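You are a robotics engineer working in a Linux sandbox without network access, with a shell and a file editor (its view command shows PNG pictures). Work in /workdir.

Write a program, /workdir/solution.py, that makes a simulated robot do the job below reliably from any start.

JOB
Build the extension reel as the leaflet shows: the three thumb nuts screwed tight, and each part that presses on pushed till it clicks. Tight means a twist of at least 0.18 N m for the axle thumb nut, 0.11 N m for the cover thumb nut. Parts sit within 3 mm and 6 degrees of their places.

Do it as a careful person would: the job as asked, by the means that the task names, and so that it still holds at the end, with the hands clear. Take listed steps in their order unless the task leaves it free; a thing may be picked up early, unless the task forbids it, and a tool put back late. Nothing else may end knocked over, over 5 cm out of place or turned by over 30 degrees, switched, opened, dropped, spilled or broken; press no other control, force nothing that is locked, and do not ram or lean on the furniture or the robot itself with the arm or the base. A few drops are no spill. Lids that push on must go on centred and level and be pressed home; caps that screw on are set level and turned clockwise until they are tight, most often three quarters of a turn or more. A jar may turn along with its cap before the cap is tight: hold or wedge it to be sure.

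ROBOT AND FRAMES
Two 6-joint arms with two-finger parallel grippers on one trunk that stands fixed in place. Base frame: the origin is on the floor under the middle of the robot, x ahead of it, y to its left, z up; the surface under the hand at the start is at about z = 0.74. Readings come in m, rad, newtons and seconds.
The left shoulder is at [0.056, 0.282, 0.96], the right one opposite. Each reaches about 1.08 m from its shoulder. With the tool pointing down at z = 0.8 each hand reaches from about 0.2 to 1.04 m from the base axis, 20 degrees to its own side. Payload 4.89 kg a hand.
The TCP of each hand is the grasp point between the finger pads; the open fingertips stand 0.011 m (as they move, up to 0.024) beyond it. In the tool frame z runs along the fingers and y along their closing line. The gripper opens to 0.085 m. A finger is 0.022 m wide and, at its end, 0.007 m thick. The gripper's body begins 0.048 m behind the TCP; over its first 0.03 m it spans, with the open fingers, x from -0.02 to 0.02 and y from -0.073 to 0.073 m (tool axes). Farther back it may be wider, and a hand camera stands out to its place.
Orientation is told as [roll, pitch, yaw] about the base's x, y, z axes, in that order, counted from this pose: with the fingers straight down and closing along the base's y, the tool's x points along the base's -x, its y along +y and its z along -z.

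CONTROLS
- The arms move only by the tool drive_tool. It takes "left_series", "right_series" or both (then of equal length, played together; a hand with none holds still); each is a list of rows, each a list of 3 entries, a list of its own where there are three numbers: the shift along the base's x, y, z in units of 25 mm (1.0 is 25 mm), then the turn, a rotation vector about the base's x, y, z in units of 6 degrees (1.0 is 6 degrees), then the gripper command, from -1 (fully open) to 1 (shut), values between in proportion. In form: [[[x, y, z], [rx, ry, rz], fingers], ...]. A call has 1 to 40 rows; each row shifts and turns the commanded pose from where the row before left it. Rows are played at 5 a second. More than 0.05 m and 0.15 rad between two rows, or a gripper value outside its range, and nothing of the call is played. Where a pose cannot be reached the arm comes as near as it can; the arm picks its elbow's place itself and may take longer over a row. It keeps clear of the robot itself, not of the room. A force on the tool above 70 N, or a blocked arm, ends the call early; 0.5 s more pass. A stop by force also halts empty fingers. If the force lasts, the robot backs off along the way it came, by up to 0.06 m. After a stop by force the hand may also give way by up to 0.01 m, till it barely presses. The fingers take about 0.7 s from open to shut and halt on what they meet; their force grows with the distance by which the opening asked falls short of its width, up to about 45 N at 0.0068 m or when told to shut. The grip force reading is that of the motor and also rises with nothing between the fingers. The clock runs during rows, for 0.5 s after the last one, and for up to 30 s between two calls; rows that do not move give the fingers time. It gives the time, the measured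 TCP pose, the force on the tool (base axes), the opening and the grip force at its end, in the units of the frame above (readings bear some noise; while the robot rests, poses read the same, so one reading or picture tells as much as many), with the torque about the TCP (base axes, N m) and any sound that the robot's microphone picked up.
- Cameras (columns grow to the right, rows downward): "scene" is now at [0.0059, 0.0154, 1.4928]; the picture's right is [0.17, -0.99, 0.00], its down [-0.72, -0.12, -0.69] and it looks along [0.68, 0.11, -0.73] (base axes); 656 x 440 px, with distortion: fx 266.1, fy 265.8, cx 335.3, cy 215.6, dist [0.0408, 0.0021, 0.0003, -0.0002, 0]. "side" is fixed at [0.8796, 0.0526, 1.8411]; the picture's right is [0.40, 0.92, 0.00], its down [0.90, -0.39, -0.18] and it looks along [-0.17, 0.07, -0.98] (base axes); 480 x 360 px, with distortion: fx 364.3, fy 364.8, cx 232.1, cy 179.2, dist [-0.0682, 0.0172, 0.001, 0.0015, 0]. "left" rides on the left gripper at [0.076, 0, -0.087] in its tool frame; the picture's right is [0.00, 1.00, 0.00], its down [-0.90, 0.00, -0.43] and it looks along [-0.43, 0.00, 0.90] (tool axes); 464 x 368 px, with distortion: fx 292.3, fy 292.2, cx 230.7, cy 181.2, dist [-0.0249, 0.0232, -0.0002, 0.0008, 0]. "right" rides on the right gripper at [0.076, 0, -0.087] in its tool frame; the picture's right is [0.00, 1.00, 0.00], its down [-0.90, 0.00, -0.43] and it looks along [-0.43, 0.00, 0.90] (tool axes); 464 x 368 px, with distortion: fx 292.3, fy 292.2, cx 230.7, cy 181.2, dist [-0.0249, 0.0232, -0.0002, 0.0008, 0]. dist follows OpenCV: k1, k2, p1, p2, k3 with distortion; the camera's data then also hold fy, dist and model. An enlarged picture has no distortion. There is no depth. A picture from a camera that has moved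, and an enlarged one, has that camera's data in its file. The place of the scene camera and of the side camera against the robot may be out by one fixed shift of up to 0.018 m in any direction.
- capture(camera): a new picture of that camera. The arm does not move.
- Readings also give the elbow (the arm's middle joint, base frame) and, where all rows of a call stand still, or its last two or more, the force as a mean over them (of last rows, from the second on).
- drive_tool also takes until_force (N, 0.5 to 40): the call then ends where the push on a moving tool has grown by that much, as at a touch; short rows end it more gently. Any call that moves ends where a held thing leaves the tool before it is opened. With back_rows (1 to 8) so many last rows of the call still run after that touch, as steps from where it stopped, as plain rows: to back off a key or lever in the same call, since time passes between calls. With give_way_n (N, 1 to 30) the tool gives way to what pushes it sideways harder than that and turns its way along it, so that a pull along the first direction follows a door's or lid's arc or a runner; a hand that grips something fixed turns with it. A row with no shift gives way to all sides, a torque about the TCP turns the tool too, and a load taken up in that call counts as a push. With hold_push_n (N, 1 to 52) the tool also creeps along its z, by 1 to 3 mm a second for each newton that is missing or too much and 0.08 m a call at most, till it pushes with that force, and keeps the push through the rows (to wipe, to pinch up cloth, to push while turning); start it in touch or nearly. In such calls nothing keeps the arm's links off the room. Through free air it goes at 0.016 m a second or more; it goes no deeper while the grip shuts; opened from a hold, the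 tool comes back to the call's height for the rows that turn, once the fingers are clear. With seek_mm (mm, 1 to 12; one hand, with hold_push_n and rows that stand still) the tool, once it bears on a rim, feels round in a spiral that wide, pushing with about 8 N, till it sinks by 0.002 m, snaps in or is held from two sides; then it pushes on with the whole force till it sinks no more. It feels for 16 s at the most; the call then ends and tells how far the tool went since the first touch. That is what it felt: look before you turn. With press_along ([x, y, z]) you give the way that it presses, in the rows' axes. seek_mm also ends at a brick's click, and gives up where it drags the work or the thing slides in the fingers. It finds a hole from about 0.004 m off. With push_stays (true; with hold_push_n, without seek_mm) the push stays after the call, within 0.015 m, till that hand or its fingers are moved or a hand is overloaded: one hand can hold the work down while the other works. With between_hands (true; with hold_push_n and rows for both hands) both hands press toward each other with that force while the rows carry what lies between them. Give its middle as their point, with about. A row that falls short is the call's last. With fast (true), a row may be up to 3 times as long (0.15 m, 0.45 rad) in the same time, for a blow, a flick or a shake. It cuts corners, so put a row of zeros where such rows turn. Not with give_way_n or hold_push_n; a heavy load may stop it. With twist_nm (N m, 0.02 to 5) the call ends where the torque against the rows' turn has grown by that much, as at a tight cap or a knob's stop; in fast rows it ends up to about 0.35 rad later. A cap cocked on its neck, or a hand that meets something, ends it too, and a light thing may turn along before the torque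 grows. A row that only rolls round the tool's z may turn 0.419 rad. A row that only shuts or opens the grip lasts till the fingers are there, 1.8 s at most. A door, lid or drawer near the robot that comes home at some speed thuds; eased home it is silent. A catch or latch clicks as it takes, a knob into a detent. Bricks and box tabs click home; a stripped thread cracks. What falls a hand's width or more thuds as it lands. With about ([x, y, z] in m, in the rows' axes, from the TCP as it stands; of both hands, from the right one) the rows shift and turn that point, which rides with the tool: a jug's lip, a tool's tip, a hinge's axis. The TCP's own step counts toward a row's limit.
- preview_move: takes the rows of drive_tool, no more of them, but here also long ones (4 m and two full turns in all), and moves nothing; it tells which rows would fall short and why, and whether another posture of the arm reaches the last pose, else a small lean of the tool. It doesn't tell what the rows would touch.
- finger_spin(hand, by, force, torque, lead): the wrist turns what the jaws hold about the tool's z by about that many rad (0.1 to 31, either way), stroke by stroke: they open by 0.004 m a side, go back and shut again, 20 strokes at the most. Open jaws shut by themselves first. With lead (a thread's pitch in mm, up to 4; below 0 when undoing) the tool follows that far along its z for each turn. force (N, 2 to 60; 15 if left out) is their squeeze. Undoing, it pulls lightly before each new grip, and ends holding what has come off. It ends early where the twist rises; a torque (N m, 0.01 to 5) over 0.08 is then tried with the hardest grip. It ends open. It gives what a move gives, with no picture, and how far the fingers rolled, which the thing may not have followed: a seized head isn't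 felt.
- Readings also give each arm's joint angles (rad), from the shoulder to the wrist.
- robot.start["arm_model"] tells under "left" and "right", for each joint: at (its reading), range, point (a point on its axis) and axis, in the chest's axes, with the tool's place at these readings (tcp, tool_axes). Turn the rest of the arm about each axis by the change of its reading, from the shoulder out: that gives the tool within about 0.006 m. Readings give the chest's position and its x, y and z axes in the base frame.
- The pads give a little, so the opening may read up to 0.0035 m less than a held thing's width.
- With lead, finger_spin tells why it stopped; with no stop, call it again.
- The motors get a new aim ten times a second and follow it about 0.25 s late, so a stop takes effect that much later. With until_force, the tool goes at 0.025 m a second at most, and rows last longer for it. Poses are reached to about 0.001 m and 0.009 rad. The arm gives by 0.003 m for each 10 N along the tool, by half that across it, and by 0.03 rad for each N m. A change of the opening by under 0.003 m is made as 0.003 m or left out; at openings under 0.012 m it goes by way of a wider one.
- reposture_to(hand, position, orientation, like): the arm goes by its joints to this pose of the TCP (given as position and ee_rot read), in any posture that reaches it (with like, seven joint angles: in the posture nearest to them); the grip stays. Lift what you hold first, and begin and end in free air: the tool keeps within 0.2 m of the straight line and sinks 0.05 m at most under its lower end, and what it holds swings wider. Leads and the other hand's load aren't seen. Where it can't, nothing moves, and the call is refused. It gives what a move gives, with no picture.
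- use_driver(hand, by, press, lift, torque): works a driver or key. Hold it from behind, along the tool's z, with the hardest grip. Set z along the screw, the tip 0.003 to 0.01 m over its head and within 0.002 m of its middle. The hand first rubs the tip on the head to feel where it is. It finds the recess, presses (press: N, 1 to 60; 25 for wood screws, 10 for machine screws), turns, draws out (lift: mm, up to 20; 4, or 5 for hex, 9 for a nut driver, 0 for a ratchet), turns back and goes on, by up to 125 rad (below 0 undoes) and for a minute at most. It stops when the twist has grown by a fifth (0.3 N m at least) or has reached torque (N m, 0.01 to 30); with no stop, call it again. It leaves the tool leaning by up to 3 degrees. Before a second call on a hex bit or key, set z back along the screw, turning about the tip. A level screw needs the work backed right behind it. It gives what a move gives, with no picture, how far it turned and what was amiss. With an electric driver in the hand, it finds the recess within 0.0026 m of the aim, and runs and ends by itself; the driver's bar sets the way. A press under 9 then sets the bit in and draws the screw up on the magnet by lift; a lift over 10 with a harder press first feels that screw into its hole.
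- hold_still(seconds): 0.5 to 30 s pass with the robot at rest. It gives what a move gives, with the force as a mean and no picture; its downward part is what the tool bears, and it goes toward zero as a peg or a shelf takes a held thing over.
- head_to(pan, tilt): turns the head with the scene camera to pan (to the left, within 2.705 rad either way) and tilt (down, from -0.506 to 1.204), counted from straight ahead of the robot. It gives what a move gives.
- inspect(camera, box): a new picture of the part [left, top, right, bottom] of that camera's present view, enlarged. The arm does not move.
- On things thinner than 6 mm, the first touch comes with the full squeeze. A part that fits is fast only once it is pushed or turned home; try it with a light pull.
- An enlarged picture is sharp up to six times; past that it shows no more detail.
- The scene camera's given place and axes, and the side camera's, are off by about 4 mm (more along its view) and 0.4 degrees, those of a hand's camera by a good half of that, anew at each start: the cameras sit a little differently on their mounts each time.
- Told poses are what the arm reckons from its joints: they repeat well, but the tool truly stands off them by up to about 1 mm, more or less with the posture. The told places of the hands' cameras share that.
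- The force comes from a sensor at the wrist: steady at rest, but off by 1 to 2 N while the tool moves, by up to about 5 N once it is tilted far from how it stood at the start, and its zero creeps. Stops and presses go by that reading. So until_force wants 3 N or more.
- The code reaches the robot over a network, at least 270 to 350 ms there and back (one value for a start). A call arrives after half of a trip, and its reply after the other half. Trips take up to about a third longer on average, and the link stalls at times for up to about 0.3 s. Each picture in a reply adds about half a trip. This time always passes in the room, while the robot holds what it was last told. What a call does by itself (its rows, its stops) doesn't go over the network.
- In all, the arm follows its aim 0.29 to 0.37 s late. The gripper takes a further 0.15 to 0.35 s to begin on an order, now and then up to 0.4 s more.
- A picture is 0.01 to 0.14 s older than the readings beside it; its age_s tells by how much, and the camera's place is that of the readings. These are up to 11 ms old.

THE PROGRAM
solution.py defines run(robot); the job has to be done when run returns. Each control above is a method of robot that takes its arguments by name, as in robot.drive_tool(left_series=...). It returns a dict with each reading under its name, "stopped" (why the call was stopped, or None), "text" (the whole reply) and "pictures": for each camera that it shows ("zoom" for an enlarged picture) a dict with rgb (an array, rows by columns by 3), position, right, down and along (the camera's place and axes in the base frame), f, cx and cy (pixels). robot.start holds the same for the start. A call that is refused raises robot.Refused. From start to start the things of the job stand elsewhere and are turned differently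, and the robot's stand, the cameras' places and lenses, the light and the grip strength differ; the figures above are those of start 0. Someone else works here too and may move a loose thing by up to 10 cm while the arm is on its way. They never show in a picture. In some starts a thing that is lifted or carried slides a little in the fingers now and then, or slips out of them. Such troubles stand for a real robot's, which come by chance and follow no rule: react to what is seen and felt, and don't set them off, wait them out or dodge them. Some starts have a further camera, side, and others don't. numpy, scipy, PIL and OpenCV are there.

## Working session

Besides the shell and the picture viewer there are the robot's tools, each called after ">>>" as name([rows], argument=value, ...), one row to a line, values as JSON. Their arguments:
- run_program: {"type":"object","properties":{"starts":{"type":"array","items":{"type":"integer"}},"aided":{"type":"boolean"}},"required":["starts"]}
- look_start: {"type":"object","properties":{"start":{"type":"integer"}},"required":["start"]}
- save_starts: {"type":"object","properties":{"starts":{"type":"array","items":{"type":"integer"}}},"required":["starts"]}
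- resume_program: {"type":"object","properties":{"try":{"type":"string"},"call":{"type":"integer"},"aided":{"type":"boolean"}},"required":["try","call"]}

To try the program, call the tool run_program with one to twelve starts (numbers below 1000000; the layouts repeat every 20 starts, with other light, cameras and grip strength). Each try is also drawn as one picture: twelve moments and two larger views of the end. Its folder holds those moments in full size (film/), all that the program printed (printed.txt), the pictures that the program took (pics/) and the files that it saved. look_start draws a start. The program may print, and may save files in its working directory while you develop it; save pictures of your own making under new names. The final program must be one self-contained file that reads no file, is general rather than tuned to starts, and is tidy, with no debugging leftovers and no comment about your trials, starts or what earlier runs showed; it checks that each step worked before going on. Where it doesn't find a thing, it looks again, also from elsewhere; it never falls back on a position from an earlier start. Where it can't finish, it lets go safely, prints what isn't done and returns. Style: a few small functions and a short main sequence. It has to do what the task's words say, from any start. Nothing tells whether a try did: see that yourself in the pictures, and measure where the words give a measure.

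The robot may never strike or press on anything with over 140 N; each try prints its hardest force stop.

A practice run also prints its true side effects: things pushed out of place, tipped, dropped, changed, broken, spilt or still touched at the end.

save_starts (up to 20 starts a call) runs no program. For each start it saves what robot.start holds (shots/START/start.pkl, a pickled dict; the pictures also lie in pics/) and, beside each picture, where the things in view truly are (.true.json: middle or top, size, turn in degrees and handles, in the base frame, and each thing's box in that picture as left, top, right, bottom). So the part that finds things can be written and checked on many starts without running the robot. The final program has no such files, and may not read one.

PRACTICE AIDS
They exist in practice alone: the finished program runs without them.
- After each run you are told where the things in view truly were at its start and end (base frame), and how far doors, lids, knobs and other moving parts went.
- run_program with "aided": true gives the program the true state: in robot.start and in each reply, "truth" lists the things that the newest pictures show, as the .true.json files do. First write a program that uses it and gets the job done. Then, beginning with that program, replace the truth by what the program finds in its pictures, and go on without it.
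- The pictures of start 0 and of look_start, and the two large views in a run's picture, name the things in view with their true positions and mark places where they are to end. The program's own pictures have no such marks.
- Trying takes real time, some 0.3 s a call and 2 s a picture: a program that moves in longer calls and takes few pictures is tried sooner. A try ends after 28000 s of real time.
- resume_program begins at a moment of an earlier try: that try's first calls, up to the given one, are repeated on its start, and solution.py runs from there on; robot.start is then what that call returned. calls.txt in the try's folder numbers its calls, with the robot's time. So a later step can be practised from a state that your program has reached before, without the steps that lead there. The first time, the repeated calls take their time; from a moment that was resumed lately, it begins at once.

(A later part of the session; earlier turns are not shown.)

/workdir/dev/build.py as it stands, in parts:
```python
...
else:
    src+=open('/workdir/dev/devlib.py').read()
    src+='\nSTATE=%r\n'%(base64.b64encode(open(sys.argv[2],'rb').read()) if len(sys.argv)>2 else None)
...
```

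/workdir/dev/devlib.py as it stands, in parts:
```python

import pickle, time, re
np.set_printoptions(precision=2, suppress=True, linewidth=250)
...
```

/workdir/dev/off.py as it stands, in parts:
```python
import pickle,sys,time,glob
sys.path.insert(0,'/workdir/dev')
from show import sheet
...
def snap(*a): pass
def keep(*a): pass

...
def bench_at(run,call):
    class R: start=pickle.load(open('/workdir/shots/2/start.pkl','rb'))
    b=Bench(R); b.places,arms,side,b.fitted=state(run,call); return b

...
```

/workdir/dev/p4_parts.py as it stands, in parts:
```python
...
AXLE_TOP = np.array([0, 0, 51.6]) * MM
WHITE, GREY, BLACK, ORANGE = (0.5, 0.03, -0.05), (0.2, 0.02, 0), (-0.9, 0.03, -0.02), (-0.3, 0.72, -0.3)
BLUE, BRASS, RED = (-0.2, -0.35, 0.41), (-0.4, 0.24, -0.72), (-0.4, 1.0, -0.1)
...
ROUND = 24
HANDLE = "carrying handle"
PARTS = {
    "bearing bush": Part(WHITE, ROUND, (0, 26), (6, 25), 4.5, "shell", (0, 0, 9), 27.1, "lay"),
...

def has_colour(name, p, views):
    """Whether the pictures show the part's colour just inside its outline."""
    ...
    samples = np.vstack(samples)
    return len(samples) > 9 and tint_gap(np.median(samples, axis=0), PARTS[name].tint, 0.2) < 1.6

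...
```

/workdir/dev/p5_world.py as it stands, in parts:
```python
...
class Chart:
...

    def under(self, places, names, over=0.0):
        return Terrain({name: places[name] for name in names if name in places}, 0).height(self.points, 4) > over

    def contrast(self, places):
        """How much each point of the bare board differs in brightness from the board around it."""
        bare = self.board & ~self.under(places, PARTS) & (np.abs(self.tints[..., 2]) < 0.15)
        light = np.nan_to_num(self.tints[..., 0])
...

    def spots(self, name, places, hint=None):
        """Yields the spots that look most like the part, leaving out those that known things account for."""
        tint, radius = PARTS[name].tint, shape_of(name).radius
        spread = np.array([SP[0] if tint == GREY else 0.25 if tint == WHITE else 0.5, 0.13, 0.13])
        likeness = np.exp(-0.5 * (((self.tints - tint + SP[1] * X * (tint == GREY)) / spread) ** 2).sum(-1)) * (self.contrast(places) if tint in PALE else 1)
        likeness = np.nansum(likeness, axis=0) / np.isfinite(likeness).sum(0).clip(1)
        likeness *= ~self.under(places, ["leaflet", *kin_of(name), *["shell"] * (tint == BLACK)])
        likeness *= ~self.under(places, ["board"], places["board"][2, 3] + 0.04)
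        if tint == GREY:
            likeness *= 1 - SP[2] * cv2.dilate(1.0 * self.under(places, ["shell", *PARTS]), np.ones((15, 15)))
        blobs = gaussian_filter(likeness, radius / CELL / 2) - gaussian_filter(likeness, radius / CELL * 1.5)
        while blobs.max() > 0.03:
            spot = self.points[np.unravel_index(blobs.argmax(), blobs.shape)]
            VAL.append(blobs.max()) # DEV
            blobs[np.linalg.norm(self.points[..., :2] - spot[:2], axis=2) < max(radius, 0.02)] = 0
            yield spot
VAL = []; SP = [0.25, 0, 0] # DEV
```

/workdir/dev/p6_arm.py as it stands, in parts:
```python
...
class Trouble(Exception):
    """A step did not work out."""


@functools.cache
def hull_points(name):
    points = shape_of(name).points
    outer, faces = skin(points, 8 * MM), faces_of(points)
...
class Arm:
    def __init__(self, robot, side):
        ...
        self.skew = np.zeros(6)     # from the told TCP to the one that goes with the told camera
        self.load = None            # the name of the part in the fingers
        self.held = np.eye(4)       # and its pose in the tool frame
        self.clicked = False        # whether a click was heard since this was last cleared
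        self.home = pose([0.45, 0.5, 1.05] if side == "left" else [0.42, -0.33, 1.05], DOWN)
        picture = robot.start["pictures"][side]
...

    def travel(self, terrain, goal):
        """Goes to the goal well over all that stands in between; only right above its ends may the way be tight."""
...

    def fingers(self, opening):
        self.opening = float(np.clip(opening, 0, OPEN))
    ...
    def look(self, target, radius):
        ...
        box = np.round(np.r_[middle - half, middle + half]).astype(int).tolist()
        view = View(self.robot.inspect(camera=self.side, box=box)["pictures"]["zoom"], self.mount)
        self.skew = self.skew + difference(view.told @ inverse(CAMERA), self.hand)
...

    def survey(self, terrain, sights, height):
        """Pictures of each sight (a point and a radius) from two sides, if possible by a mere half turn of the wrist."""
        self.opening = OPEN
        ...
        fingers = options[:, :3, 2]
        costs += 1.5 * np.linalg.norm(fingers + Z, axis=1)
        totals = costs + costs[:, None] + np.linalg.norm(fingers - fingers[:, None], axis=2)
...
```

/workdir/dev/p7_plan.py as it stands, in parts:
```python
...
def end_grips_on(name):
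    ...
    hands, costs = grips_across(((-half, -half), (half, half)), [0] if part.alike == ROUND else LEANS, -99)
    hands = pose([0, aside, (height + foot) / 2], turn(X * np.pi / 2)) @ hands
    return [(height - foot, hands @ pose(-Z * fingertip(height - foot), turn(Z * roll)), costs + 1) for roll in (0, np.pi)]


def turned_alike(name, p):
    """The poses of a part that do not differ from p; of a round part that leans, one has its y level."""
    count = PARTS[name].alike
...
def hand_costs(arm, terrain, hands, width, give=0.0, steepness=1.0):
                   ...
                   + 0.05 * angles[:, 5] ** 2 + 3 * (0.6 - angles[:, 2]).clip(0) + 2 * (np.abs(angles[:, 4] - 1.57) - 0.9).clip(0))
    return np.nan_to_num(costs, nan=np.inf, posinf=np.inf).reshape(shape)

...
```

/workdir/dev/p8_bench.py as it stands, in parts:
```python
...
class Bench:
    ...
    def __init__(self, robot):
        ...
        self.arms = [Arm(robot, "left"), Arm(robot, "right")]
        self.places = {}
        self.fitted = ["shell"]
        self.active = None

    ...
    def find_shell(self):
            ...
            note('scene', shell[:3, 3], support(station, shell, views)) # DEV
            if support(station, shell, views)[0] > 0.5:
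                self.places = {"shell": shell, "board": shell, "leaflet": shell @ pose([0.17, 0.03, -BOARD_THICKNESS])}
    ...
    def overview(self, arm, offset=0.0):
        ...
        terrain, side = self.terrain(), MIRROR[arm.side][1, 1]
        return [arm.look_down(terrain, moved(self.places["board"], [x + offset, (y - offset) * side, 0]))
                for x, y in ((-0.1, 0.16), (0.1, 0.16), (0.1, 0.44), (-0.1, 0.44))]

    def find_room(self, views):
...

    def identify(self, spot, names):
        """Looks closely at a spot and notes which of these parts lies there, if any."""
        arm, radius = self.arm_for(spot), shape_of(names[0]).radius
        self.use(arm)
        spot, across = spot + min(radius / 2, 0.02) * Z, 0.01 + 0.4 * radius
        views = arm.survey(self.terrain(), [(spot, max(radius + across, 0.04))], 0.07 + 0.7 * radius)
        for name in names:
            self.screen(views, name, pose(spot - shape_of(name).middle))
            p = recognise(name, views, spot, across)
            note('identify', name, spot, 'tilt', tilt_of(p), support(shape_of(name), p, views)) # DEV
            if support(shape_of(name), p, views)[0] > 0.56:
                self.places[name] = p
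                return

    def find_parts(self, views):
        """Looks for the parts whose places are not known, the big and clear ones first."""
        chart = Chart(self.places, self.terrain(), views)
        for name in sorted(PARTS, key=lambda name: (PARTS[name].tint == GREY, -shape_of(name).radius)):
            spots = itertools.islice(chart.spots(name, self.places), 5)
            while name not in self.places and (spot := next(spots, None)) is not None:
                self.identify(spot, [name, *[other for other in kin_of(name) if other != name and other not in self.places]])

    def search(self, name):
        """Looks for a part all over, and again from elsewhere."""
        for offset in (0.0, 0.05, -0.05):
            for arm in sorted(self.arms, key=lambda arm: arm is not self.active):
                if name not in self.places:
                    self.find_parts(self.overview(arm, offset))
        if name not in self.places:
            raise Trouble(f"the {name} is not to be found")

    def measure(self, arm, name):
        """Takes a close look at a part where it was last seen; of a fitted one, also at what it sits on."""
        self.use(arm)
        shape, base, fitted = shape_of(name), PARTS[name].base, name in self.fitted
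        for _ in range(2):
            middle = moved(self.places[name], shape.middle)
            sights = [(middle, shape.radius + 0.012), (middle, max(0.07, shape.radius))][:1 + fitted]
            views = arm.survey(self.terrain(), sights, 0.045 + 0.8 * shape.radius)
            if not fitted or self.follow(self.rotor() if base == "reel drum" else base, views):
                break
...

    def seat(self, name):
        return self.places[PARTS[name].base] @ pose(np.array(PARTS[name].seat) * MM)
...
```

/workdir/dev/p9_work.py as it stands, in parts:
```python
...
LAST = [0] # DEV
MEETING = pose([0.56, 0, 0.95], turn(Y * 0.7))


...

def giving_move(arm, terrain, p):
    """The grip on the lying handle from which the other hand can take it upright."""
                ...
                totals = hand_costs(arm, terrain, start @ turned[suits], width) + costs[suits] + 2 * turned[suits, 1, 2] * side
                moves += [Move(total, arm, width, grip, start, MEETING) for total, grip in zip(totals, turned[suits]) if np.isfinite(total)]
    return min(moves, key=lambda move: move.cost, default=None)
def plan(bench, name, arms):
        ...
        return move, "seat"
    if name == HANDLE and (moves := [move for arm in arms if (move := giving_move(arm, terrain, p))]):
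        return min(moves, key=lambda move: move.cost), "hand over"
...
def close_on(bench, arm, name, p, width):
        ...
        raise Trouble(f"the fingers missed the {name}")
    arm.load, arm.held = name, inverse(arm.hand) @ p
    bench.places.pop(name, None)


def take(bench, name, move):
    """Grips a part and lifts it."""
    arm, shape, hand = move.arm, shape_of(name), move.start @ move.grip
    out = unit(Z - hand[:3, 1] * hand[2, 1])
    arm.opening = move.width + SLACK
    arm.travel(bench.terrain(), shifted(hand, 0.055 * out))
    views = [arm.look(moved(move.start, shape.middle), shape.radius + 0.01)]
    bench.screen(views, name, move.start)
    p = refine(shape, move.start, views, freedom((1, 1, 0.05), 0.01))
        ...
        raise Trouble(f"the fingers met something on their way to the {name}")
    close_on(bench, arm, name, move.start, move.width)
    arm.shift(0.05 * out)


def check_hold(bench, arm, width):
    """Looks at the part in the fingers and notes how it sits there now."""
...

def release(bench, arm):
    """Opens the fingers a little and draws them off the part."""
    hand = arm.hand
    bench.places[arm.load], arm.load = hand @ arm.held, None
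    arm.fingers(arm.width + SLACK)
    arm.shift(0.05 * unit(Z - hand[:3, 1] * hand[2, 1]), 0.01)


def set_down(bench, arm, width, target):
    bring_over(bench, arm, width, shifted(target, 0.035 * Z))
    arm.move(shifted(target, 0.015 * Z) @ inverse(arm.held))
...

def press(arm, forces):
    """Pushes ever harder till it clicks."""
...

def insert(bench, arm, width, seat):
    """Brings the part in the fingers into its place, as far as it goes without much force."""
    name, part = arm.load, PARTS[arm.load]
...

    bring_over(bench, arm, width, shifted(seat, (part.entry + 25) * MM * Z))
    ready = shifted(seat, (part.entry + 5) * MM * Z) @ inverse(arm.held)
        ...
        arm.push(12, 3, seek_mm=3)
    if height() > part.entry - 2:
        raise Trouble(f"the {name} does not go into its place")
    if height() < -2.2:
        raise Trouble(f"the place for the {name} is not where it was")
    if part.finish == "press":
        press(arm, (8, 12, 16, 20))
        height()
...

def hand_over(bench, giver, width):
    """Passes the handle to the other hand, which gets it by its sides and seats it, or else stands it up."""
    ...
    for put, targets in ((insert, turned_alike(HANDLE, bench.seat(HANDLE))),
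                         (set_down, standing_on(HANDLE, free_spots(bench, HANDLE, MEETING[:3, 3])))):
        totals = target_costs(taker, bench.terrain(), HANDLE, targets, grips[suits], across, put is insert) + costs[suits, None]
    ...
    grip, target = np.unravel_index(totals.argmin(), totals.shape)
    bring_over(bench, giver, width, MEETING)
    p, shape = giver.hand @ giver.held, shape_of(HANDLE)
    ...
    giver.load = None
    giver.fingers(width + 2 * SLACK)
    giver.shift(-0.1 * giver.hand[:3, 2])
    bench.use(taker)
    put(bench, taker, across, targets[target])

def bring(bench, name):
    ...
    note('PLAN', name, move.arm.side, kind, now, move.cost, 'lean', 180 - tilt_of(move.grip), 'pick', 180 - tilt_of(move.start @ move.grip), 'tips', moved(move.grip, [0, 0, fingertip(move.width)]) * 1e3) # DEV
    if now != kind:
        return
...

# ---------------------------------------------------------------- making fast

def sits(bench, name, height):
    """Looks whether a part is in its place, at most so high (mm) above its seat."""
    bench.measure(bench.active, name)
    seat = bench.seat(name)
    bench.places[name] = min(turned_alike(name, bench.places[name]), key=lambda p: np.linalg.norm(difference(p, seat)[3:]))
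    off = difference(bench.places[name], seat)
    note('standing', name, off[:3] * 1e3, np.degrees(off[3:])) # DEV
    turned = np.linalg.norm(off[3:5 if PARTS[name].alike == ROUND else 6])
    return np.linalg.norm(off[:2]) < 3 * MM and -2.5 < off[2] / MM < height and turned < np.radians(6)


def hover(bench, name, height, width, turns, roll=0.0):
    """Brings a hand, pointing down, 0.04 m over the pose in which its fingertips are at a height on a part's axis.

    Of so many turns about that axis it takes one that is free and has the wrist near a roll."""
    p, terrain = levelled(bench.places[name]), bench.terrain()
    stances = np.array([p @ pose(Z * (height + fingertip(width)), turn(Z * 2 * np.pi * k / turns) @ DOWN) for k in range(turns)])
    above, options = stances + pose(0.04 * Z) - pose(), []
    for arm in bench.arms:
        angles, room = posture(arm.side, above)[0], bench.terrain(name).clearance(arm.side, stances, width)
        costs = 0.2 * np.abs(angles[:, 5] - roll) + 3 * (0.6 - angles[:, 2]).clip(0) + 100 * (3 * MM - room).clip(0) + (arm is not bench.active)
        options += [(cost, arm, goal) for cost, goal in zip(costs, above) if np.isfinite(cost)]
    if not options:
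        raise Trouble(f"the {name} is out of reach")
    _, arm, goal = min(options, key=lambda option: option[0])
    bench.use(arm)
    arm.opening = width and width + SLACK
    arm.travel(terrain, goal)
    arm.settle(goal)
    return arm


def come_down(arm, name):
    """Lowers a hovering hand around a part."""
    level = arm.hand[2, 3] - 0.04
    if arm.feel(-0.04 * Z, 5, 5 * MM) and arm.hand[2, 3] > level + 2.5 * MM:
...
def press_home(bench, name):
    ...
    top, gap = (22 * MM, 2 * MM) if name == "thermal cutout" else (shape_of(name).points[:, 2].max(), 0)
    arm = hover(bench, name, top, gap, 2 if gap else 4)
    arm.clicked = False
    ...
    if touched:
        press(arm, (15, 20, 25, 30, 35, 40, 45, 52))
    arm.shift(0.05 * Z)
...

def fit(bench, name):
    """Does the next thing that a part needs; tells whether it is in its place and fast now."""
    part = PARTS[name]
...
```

```bash
cd /workdir/dev && cat > /tmp/e.py <<'E'
import sys; sys.path.insert(0,'/workdir/dev')
from ed import *
# ---- parts
sub(P,'(0.5, 0.03, -0.05), (0.2, 0.02, 0),','(0.5, 0.03, -0.05), (0.05, 0.02, 0),')
sub(P,'''def has_colour(name, p, views):''','''def has_colour(name, p, views, limit=1.6):''')
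sub(P,'0.2) < 1.6','0.2) < limit')
# ---- chart
between(T,'    def under(','    def contrast','''    def under(self, places, names, over=0.0):
        """Where one of the named things is uppermost, and higher than a level."""
        heights = Terrain({name: places[name] for name in names if name in places}, 0).height(self.points, 4)
        return heights > np.maximum(over, self.points[..., 2] - MM)

''')
between(T,'    def spots(',None,'''    def spots(self, name, places, hint=None):
        """Yields the spots that look most like the part, leaving out those that known things account for."""
        tint, radius = PARTS[name].tint, shape_of(name).radius
        spread = np.array([{WHITE: 0.25, GREY: 0.35}.get(tint, 0.5), 0.13, 0.13])
        likeness = np.exp(-0.5 * (((self.tints - tint) / spread) ** 2).sum(-1)) * (self.contrast(places) if tint in PALE else 1)
        likeness = np.nansum(likeness, axis=0) / np.isfinite(likeness).sum(0).clip(1)
        likeness *= ~self.under(places, ["leaflet", *kin_of(name), *["shell"] * (tint in (BLACK, GREY))])
        likeness *= ~self.under(places, ["board"], places["board"][2, 3] + 0.04)
        blobs = gaussian_filter(likeness, radius / CELL / 2) - gaussian_filter(likeness, radius / CELL * 1.5)
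        if hint is not None:
            blobs *= 1 + np.exp(-((self.points - hint)[..., :2] ** 2).sum(2) / 0.12 ** 2)
        while blobs.max() > 0.04:
            spot = self.points[np.unravel_index(blobs.argmax(), blobs.shape)]
            VAL.append(blobs.max()) # DEV
            blobs[np.linalg.norm(self.points[..., :2] - spot[:2], axis=2) < max(radius, 0.02)] = 0
            yield spot
VAL = [] # DEV
''')
# ---- arm
sub(A,'''    """A step did not work out."""
''','''    """A step did not work out."""


class Hopeless(Exception):
    """A step is not worth another attempt."""
''')
sub(A,'''        self.load = None            #''','''        self.grey = np.zeros(3)     # the tint that the board has for its camera
        self.load = None            #''')
sub(A,'''        self.home = pose(''','''        self.goal = np.eye(4)       # where it last set out for
        self.shunned = []           # the goals that led to a mishap
        self.home = pose(''')
sub(A,'["pictures"]["zoom"], self.mount)','["pictures"]["zoom"], self.mount, self.grey)')
between(A,'    def travel(','    def fingers(','''    def route(self, terrain, start, goal):
        """Stops on a way that passes well over all things and is tight only right above its ends; empty if there is none."""
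        ends = np.array([start, goal])
        tight = self.room(terrain, ends) - 4 * MM
        for lift, pull in sorted(itertools.product((0, 0.03, 0.06, 0.1, 0.16), (0, 0.04, 0.1, 0.2)), key=sum):
            level = max(start[2, 3], goal[2, 3]) + lift
            stops = [shifted(p, [-pull, 0, level - p[2, 3]]) for p in ends] if lift or pull else []
            poses = np.array([p for a, b in zip([start, *stops], [*stops, goal]) for p in self.way(a, b, 5 * MM)])
            apart = poses[:, None] - ends
            aside = np.linalg.norm(apart[..., :2, 3], axis=2) + 0.07 * np.linalg.norm(apart[..., :3, :3], axis=(2, 3))
            needed = np.where(aside < 3 * MM, tight, tight.clip(-0.02) + 1.5 * aside).min(1)
            if (self.room(terrain, poses) >= np.minimum(needed, 0.025 if self.load else 0.017)).all():
                return [*stops, goal]
        return []

    def travel(self, terrain, goal):
        """Goes to the goal, if need be by way of an easy pose."""
        self.goal = goal
        if stops := self.route(terrain, self.hand, goal):
            return self.move(*stops)
        for easy in (pose([0.6, 0.2 * MIRROR[self.side][1, 1], 1.0], DOWN), self.home):
            if (first := self.route(terrain, self.hand, easy)) and (second := self.route(terrain, easy, goal)):
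                note('DETOUR') # DEV
                return self.move(*first, *second)
        raise Trouble(f"the {self.side} arm found no free way")

''')
sub(A,'''    def survey(self, terrain, sights, height):
        """Pictures of each sight (a point and a radius) from two sides, if possible by a mere half turn of the wrist."""''','''    def survey(self, terrain, sights, height, facing=np.zeros(3)):
        """Pictures of each sight (a point and a radius) from two sides, if possible from near the line of facing."""''')
sub(A,'costs += 1.5 * np.linalg.norm(fingers + Z, axis=1)','costs += 1.5 * np.linalg.norm(fingers + Z, axis=1) - 2 * np.abs(rays @ facing).clip(0, 0.45)')
# ---- plan
sub(L,'''    hands = pose([0, aside, (height + foot) / 2], turn(X * np.pi / 2)) @ hands
''','''    hands = pose([0, aside, (height + foot) / 2], turn(X * np.pi / 2)) @ hands
    if name == HANDLE:
        finger = skin(block(22, 0, -38, 0), 3 * MM) @ hands[:, :3, :3].transpose(0, 2, 1) + hands[:, None, :3, 3]
        clear = (np.abs(np.abs(finger[..., :2]) - [0, 45 * MM]).max(2) > 8 * MM).all(1)
        hands, costs = hands[clear], costs[clear]
''')
sub(L,'''    return np.nan_to_num(costs, nan=np.inf''','''    for goal in arm.shunned:
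        costs += 2 * np.exp(-(((hands - goal)[:, :3] / [0.8, 0.8, 0.8, 0.12]) ** 2).sum((1, 2)))
    return np.nan_to_num(costs, nan=np.inf''')
# ---- bench
sub(B,'''        self.places = {}
        self.fitted = ["shell"]
''','''        self.places = {}            # the poses of all things whose place is known
        self.hints = {}             # where parts were last seen or held before they were missed
        self.fitted = ["shell"]     # what is part of the reel by now
        self.fast = set()           # and has clicked, or has been screwed on
''')
sub(B,'''        return [arm.look_down(terrain, moved(self.places["board"], [x + offset, (y - offset) * side, 0]))
                for x, y in ((-0.1, 0.16), (0.1, 0.16), (0.1, 0.44), (-0.1, 0.44))]
''','''        views = [arm.look_down(terrain, moved(self.places["board"], [x + offset, (y - 2 * abs(offset)) * side, 0]))
                 for x, y in ((-0.1, 0.16), (0.1, 0.16), (0.1, 0.44), (-0.1, 0.44))]
        board = moved(self.places["board"], np.mgrid[-0.14:0.14:0.01, -0.39:0.39:0.01, :1].reshape(3, -1).T)
        board = board[terrain.height(board, 5) < board[:, 2] + MM]
        tints = np.vstack([view.tints(view.project(board[view.shows(board)])) for view in views])
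        arm.grey += np.median(tints[np.abs(tints[:, 1]) < 0.2], axis=0)
        return views
''')
between(B,'    def identify(','    def seat(','''    def identify(self, spot, names):
        """Looks closely at a spot and notes which of these parts lies there, if any."""
        arm, terrain, radius = self.arm_for(spot), self.terrain(), max(shape_of(name).radius for name in names)
        self.use(arm)
        low, high = (min(terrain.height(spot, round(reach / CELL)), terrain.table + 0.095) for reach in (0, 0.6 * radius))
        spot, found = np.r_[spot[:2], (low + high) / 2], []
        views = arm.survey(terrain, [(spot + min(radius / 2, 0.02) * Z, max(1.4 * radius + 0.01, 0.04))], 0.07 + 0.7 * radius)
        for name in names:
            shape = shape_of(name)
            middle = spot + min(shape.radius / 2, 0.02) * Z
            self.screen(views, name, pose(middle - shape.middle))
            p = recognise(name, views, middle, 0.01 + 0.4 * shape.radius, 0.012 + (high - low) / 2)
            self.screen(views, name, p)
            (share, score), middle = support(shape, p, views), moved(p, shape.middle)
            note('identify', name, spot, 'tilt', tilt_of(p), (share, score), has_colour(name, p, views), (middle[2] - terrain.height(middle)) * 1e3) # DEV
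            if share > 0.48 and has_colour(name, p, views) and middle[2] > terrain.height(middle) - 0.03:
                found.append((score, name, p))
                if share > 0.72:
                    break
        if found:
            _, name, self.places[name] = max(found, key=lambda entry: entry[0])
            snap(views[0], [(shape_of(name), self.places[name])], name) # DEV

    def find_parts(self, views, names=PARTS):
        """Looks for those of these parts whose places are not known, the big and clear ones first."""
        chart = Chart(self.places, self.terrain(), views)
        for name in sorted(names, key=lambda name: (PARTS[name].tint == GREY, -shape_of(name).radius)):
            hint = self.hints.get(name)
            spots = itertools.chain(itertools.islice(chart.spots(name, self.places, hint), 5), [hint])
            while name not in self.places and (spot := next(spots, None)) is not None:
                others = [other for other in kin_of(name) if other not in self.fitted and shape_of(other) is not shape_of(name)]
                self.identify(spot, [name, *[other for other in others if other not in self.places or len(names) == 1]])

    def take_stock(self, offset):
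        """Finds all loose parts anew."""
        views = [view for arm in sorted(self.arms, key=lambda arm: arm is not self.active) for view in self.overview(arm, offset)]
        for name in set(PARTS) - set(self.fitted):
            self.forget(name)
        self.find_parts(views)

    def search(self, name):
        """Looks for a part where it was missed, then all over, and again from elsewhere."""
        if name in self.hints:
            self.find_parts(self.overview(self.arm_for(self.hints[name])), [name])
        for offset in (0.05, -0.05):
            if name not in self.places:
                self.find_reel(self.active)
                self.take_stock(offset)
        if name not in self.places:
            raise Hopeless(f"the {name} is not to be found")

    def measure(self, arm, name):
        """Takes a close look at a loose part where it was last seen."""
        self.use(arm)
        shape, p = shape_of(name), self.places[name]
        middle = moved(p, shape.middle)
        views = arm.survey(self.terrain(), [(middle, shape.radius + 0.012)], 0.045 + 0.8 * shape.radius, p[:3, 0] * (name == GUIDE))
        self.screen(views, name, p)
        p = pin_down(name, refine(shape, p, views, freedom(3, 3), (1.5,), 4 * MM), views)
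        if support(shape, p, views)[0] < 0.65:
            p = max(p, recognise(name, views, middle, 0.012 + 0.2 * shape.radius), key=lambda p: support(shape, p, views)[1])
        note('measure', name, arm.side, difference(p, self.places[name])[:3] * 1e3, 'tilt', tilt_of(p), support(shape, p, views)) # DEV
        snap(views[0], [(shape, p)], name) # DEV
        if support(shape, p, views)[0] < 0.44 or not has_colour(name, p, views, 2):
            self.forget(name)
            raise Trouble(f"the {name} is not where it was")
        self.places[name] = p

    def measure_fitted(self, name):
        """Takes a close look at a fitted part and at what it sits on."""
        shape, base = shape_of(name), PARTS[name].base
        for _ in range(2):
            middle = moved(self.places[name], shape.middle)
            sights = [(middle, shape.radius + 0.012), (middle, max(0.07, shape.radius))]
            views = self.active.survey(self.terrain(), sights, 0.045 + 0.8 * shape.radius)
            if self.follow(self.rotor() if base == "reel drum" else base, views):
                break
            self.find_reel(self.active)
        views, p = views[::2], self.places[name]
        self.screen(views, name, p)
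        tries = [refine(shape, p, views, freedom((1.5, 1.5, 3), 3), snap=snap) for snap in (0, 4 * MM)]
        p = max(tries, key=lambda p: support(shape, p, views)[1])
        note('fitted', name, difference(p, self.places[name])[:3] * 1e3, 'tilt', tilt_of(p), support(shape, p, views), has_colour(name, p, views, 2.5)) # DEV
        snap(views[0], [(shape, p)], name) # DEV
        if support(shape, p, views)[0] > 0.38 and has_colour(name, p, views, 2.5):
            self.places[name] = p
        elif name not in self.fast:
            self.forget(name)
            raise Trouble(f"the {name} is not in its place")

    def forget(self, name):
        if name in self.places:
            self.hints[name] = moved(self.places.pop(name), shape_of(name).middle)
        self.fitted = [other for other in self.fitted if other != name]

''')
sub(B,'snap=snap) for snap in (0, 4 * MM)]','snap=jump) for jump in (0, 4 * MM)]')
sub(P,'HANDLE = "carrying handle"\n','HANDLE, GUIDE = "carrying handle", "lead guide"\n')
sub(B,'if support(station, shell, views)[0] > 0.5:','if support(station, shell, views)[0] > 0.45:')
# ---- work
sub(W,'MEETING = pose([0.56, 0, 0.95], turn(Y * 0.7))\n','''

def meeting(bench):
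    """The handle's pose while it passes from hand to hand."""
    return pose([bench.places["board"][0, 3] - 0.1, 0, 0.96], turn(Y * 0.7))
''')
sub(W,'def giving_move(arm, terrain, p):','def giving_move(arm, terrain, p, target):')
sub(W,'grip, start, MEETING)','grip, start, target)')
sub(W,'giving_move(arm, terrain, p))]','giving_move(arm, terrain, p, meeting(bench)))]')
sub(W,'free_spots(bench, HANDLE, MEETING[:3, 3])','free_spots(bench, HANDLE, meeting(bench)[:3, 3])')
sub(W,'bring_over(bench, giver, width, MEETING)','bring_over(bench, giver, width, meeting(bench))')
sub(W,'''    arm.load, arm.held = name, inverse(arm.hand) @ p
    bench.places.pop(name, None)
''','''    arm.load, arm.held = name, inverse(arm.hand) @ p
    bench.forget(name)


def holds(arm):
    return arm.load is not None and arm.width > arm.opening + 3 * MM


def way_out(hand):
    """The steepest direction in which the pads slide along a part."""
    return unit(Z - hand[:3, 1] * hand[2, 1])
''')
sub(W,'    out = unit(Z - hand[:3, 1] * hand[2, 1])\n','    out = way_out(hand)\n')
sub(W,'''    close_on(bench, arm, name, move.start, move.width)
    arm.shift(0.05 * out)
''','''    close_on(bench, arm, name, move.start, move.width)
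    if arm.shift(0.05 * out):
        raise Trouble(f"the {name} did not come up with the hand")
''')
between(W,'def check_hold','def release','''def check_hold(arm):
    """Looks at the part in the fingers and notes how it sits there now."""
    name, shape, before = arm.load, shape_of(arm.load), arm.hand @ arm.held
    if not holds(arm):
        raise Trouble(f"the {name} slipped out of the fingers")
    views = [arm.look(moved(before, shape.middle), shape.radius + 0.008)]
    before = arm.hand @ arm.held
    sight = turn_onto(Z, unit(moved(before, shape.middle) - views[0].camera[:3, 3]))
    p = refine(shape, before, views, freedom((1, 1, 0.1), 1, sight))
    if support(shape, p, views)[0] < 0.55 or np.linalg.norm(difference(p, before)[:3] @ arm.hand[:3, [0, 2]]) > 1 * MM:
        swings = [turn(arm.hand[:3, 1] * angle) @ before[:3, :3] for angle in np.radians(np.arange(-30, 31, 5))]
        loose = freedom(1, (1, 6, 2), arm.hand[:3, :3]) + freedom((0, 0, 4), 0)
        tries = [before, guess(shape, swings, moved(before, shape.middle), views, 6 * MM, 6 * MM)]
        tries = [refine(shape, q, views, loose, (2, 1.2, 0.7, 0.7, 0.4, 0.25)) for q in tries]
        p = max([p, *tries], key=lambda q: support(shape, q, views)[1] - np.abs(difference(q, before)) @ np.repeat([2 / MM, 50], 3))
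        note('SLID', [support(shape, q, views) for q in tries]) # DEV
    d = difference(inverse(arm.hand) @ p, arm.held) # DEV
    note('hold', d[:3] * 1e3, np.degrees(d[3:]), support(shape, p, views), arm.width * 1e3) # DEV
    snap(views[0], [(shape, p)], 'hold', before) # DEV
    if support(shape, p, views)[0] < 0.35:
        raise Trouble(f"the {name} does not sit in the fingers as it should")
    arm.held = inverse(arm.hand) @ p


def bring_over(bench, arm, target):
    """Brings the part in the fingers to a pose in the air."""
    for _ in range(2):
        arm.travel(bench.terrain(), target @ inverse(arm.held))
        check_hold(arm)
        if np.linalg.norm(difference(arm.hand @ arm.held, target)[:3]) < 2 * MM:
            return


''')
sub(W,'''    hand = arm.hand
    bench.places[arm.load], arm.load = hand @ arm.held, None
    arm.fingers(arm.width + SLACK)
    arm.shift(0.05 * unit(Z - hand[:3, 1] * hand[2, 1]), 0.01)''','''    bench.places[arm.load], arm.load = arm.hand @ arm.held, None
    arm.fingers(arm.width + SLACK)
    arm.shift(0.05 * way_out(arm.hand), 0.01)''')
sub(W,'''def set_down(bench, arm, width, target):
    bring_over(bench, arm, width, shifted''','''def set_down(bench, arm, target):
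    bring_over(bench, arm, shifted''')
between(W,'def press(','def insert','''def press(bench, arm, name):
    """Pushes ever harder till it clicks, or the hand sinks too far."""
    level = arm.hand[2, 3]
    for force in (10, 16, 22, 28, 34, 40, 46, 52):
        if not arm.clicked and arm.hand[2, 3] > level - PARTS[name].entry * MM:
            arm.push(force)
            note('  press', force, (arm.hand[2, 3] - level) * 1e3, arm.read('contact_force'), arm.clicked) # DEV
    if arm.clicked:
        bench.fast.add(name)


''')
sub(W,'def insert(bench, arm, width, seat):\n    """Brings the part in the fingers into its place, as far as it goes without much force."""','def insert(bench, arm, seat):\n    """Brings the part in the fingers into its place."""')
sub(W,'bring_over(bench, arm, width, shifted(seat','bring_over(bench, arm, shifted(seat')
sub(W,'''    if height() > part.entry - 2:
''','''    if height() > part.entry - 2 or not holds(arm):
''')
sub(W,'press(arm, (8, 12, 16, 20))','press(bench, arm, name)')
sub(W,'''    if height() < -2.2:''','''    if height() < -2.2 and not arm.clicked:''')
sub(W,'bring_over(bench, giver, width, meeting(bench))','bring_over(bench, giver, meeting(bench))')
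sub(W,'''def hand_over(bench, giver, width):''','''def hand_over(bench, giver, meeting_pose):''')
sub(W,'bring_over(bench, giver, meeting(bench))','bring_over(bench, giver, meeting_pose)')
sub(W,'meeting(bench)[:3, 3])','meeting_pose[:3, 3])')
sub(W,'giver.fingers(width + 2 * SLACK)','giver.fingers(giver.width + 2 * SLACK)')
sub(W,'put(bench, taker, across, targets[target])','put(bench, taker, targets[target])')
between(W,'    if now != kind:','# ---------------------------------------------------------------- making fast','''    if now == kind:
        take(bench, name, move)
        {"seat": insert, "hand over": hand_over}.get(kind, set_down)(bench, move.arm, move.target)


def let_go(bench, arm):
    """Gets a hand clear; what it holds is put down on the board as it hangs."""
    name, p = arm.load, arm.hand @ arm.held
    if holds(arm):
        bench.use(arm)
        target = resting_on(name, free_spots(bench, name, p[:3, 3])[0], p[:3, :3])
        if arm.room(bench.terrain(), arm.hand) < 0.02:
            arm.shift(0.04 * Z)
        with contextlib.suppress(Trouble):
            arm.travel(bench.terrain(), shifted(target, 0.05 * Z) @ inverse(arm.held))
        arm.feel((target[2, 3] - 0.015 - (arm.hand @ arm.held)[2, 3]) * Z, 4)
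        return release(bench, arm)
    if name:
        bench.hints[name], arm.load = moved(p, shape_of(name).middle), None
    if arm is bench.active and arm.room(bench.terrain(), arm.hand) < 0.02:
        arm.fingers(arm.width + SLACK / 2)
        arm.shift(0.05 * way_out(arm.hand))
    elif arm is not bench.active and np.linalg.norm(difference(arm.hand, arm.home)[:3]) > 0.02:
        arm.shift(-0.08 * arm.hand[:3, 2])
        arm.travel(bench.terrain(), arm.home)


''')
between(W,'def sits(','def come_down','''def sits(bench, name, height):
    """Whether a part was seen in its place, at most so high (mm) above its seat."""
    seat = bench.seat(name)
    bench.places[name] = min(turned_alike(name, bench.places[name]), key=lambda p: np.linalg.norm(difference(p, seat)[3:]))
    off = difference(bench.places[name], seat)
    if name in bench.fitted: note('standing', name, off[:3] * 1e3, np.degrees(off[3:])) # DEV
    turned = np.linalg.norm(off[3:5 if PARTS[name].alike == ROUND else 6])
    return np.linalg.norm(off[:2]) < 3 * MM and -2.5 < off[2] / MM < height and turned < np.radians(6)


def hover(bench, name, height, width, turns, roll=0.0, leans=(0,)):
    """Brings a hand, pointing down, 0.04 m over the pose in which its fingertips are at a height on a part's axis.

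    Of so many turns about that axis it takes one that is free and has the wrist near a roll."""
    p, others, options = levelled(bench.places[name]), bench.terrain(name), []
    for arm, lean, k in itertools.product(bench.arms, leans, range(turns)):
        rotation = turn(-Y * lean) @ p[:3, :3] @ turn(Z * 2 * np.pi * k / turns) @ DOWN
        corners = np.vstack(gripper_boxes(width)[:2]) @ rotation.T
        stance = pose(moved(p, height * Z) - corners[corners[:, 2] < corners[:, 2].min() + MM].mean(0), rotation)
        angles, room = posture(arm.side, shifted(stance, 0.04 * Z))[0][0], others.clearance(arm.side, stance, width)[0]
        cost = 0.2 * abs(angles[5] - roll) + 3 * max(0.6 - angles[2], 0) + 100 * max(3 * MM - room, 0) + 8 * lean
        if np.isfinite(cost):
            options.append((cost + (arm is not bench.active), arm, shifted(stance, 0.04 * Z)))
    if not options:
        raise Trouble(f"the {name} is out of reach")
    _, arm, goal = min(options, key=lambda option: option[0])
    bench.use(arm)
    arm.opening = width and width + SLACK
    arm.travel(bench.terrain(), goal)
    arm.settle(goal)
    return arm


''')
sub(W,'arm = hover(bench, name, top, gap, 2 if gap else 4)','arm = hover(bench, name, top, gap, 2 if gap else 4, leans=(0, 0.2, 0.4))')
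sub(W,'press(arm, (15, 20, 25, 30, 35, 40, 45, 52))','press(bench, arm, name)')
sub(W,'''    come_down(arm, name)
    for _ in range(6):''','''    come_down(arm, name)
    bench.fast.add(name)
    for _ in range(6):''')
between(W,'def fit(',None,'''def fit(bench, name):
    """Does the next thing that a part needs; tells whether it is in its place and fast now."""
    part = PARTS[name]
    entered = 2 if part.finish == "lay" else part.entry - 2
    if name not in bench.places:
        bench.search(name)
    if name not in bench.fitted and not sits(bench, name, entered):
        bring(bench, name)
        return False
    bench.fitted += [name] * (name not in bench.fitted)
    keep(bench, name + ' in')  # DEV
    bench.measure_fitted(name)
    if not sits(bench, name, entered) and name not in bench.fast:
        bench.fitted.remove(name)
        return False
    if part.finish == "lay" or (part.finish == "press" and name in bench.fast and sits(bench, name, 1.8)):
        return True
    if not (screw_tight if part.finish == "screw" else press_home)(bench, name):
        return False
    bench.measure_fitted(name)
    return sits(bench, name, 2.5)


def set_up(bench):
    """Finds the shell, the cameras' seats, the room and the loose parts."""
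    for arm in bench.arms:
        if not bench.places:
            arm.move(arm.home)
    bench.use(None)
    bench.find_shell()
    views = []
    for arm in bench.arms:
        bench.calibrate(arm)
        views += bench.overview(arm)
    bench.find_room(views)
    bench.find_parts(views)
    keep(bench, 'found') # DEV
    return True


def free_hands(bench):
    for arm in sorted(bench.arms, key=holds) if bench.places else ():
        let_go(bench, arm)


def persist(bench, step, *arguments):
    """Repeats a step till it reports success; after a mishap it lets go, and after every third it looks all over."""
    mishaps, shaken = 0, False
    for arm in bench.arms:
        arm.shunned = []
    for _ in range(20):
        try:
            if shaken:
                free_hands(bench)
                if mishaps % 3 == 0 and step is not set_up:
                    bench.find_reel(bench.active)
                    bench.take_stock(0.0)
            shaken = False
            if step(bench, *arguments):
                return
        except (Trouble, ValueError, bench.robot.Refused) as trouble:
            print(f"Trying again, as {trouble}.")
            note('TROUBLE', trouble if isinstance(trouble, Trouble) else traceback.format_exc()[-700:]) # DEV
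            mishaps, shaken = mishaps + 1, True
            for arm in bench.arms:
                arm.shunned += [arm.goal] * (arm is bench.active and (arm.load is None or holds(arm)))
            if mishaps == 9:
                break
    raise Hopeless("all attempts at this step came to nothing")


def run(robot):
    robot = Rec(robot) # DEV
    bench = Bench(robot)
    steps = {"finding the parts": (set_up,)}
    for name in PARTS:
        if name in ("drum cover", "thermal cutout"):
            steps[f"turning the drum straight for the {name}"] = (align_drum,)
        steps[f"fitting the {name}"] = (fit, name)
    steps["turning the drum straight"] = (align_drum,)
    if STATE: restore(bench, STATE, steps) # DEV
    try:
        for label, step in list(steps.items()):
            persist(bench, *step)
            del steps[label]
            keep(bench, label, steps) # DEV
    except Hopeless as reason:
        note('FAILED', reason) # DEV
        print(f"Stopped, as {reason}. Not done: {', '.join(steps)}.")
    with contextlib.suppress(Trouble):
        free_hands(bench)
        bench.use(None)
    note('END', len(steps), 'real', time.time() - T0) # DEV
''')
s=open('/workdir/dev/devlib.py').read()
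s=s.replace("import pickle, time, re","import pickle, time, re, traceback\nT0 = time.time()\n_print = print\ndef print(*a):\n    if 'Stopped' in a[0]: _print(a[0][:120])")
i=s.index('def keep'); s=s[:i]+'''def keep(bench, tag, steps=None):
    if steps is not None: keep.left = list(steps)
    pickle.dump((bench.places, [(a.mount, a.skew, a.opening, a.grey) for a in bench.arms], bench.active and bench.active.side, bench.fitted, bench.fast, bench.hints, getattr(keep, 'left', None)), open('state_%d.pkl' % Rec.me.n, 'wb')); note('KEPT', tag)
def restore(bench, blob, steps):
    import base64
    bench.places, arms, side, bench.fitted, bench.fast, bench.hints, left = pickle.loads(base64.b64decode(blob))
    for a, (a.mount, a.skew, a.opening, a.grey) in zip(bench.arms, arms):
        if a.side == side: bench.active = a
    for k in list(steps):
        if k not in left: del steps[k]
SHOTS = []
def snap(view, items, tag='', prior=None):
    im = np.clip(view.image * 1.3, 0, 255).astype(np.uint8)
    for sh, p in items:
        for x, y in view.outline(sh, p, 6)[1]: im[int(round(y)), int(round(x))] = (255, 255, 0)
    cv2.putText(im, '%d %s' % (Rec.me.n, tag), (4, 14), 0, 0.45, (0, 255, 0))
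    cv2.imwrite('s_%04d_%03d.jpg' % (Rec.me.n, len(SHOTS)), im[:, :, ::-1])
    SHOTS.append((Rec.me.n, tag, [k for k in SHAPES if SHAPES[k] is items[0][0]], items[0][1], prior)); pickle.dump(SHOTS, open('snaps.pkl', 'wb'))
'''
open('/workdir/dev/devlib.py','w').write(s)
s=open('/workdir/dev/off.py').read().replace("b.places,arms,side,b.fitted=state(run,call); return b","b.places,arms,side,b.fitted=state(run,call)[:4]; return b"); open('/workdir/dev/off.py','w').write(s)
E
python3 /tmp/e.py && python3 build.py dev && python3 - <<'E'
import pickle
W=pickle.load(open('/workdir/dev/places.pkl','rb')); print(list(W)[:2], list(W[list(W)[0]]))
R=pickle.load(open('/workdir/dev/fits0.pkl','rb')); print(list(R)[:3])
E
```

```text
1788 lines
['/workdir/runs/006_start20', '/workdir/runs/007_start22'] ['board', 'shell', 'leaflet']
[('/workdir/runs/006_start20', ('axle thumb nut', (0.539, 0.185, 0.753), (np.float64(0.5403823367682592), np.float64(0.18828647257400463), np.float64(0.762)))), ('/workdir/runs/006_start20', ('socket module', (0.569, 0.517, 0.754), (np.float64(0.5703217483047335), np.float64(0.5117873710735825), np.float64(0.762)))), ('/workdir/runs/006_start20', ('lead guide', (0.671, 0.491, 0.754), (np.float64(0.6746214234666925), np.float64(0.49278549828945606), np.float64(0.762))))]
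```

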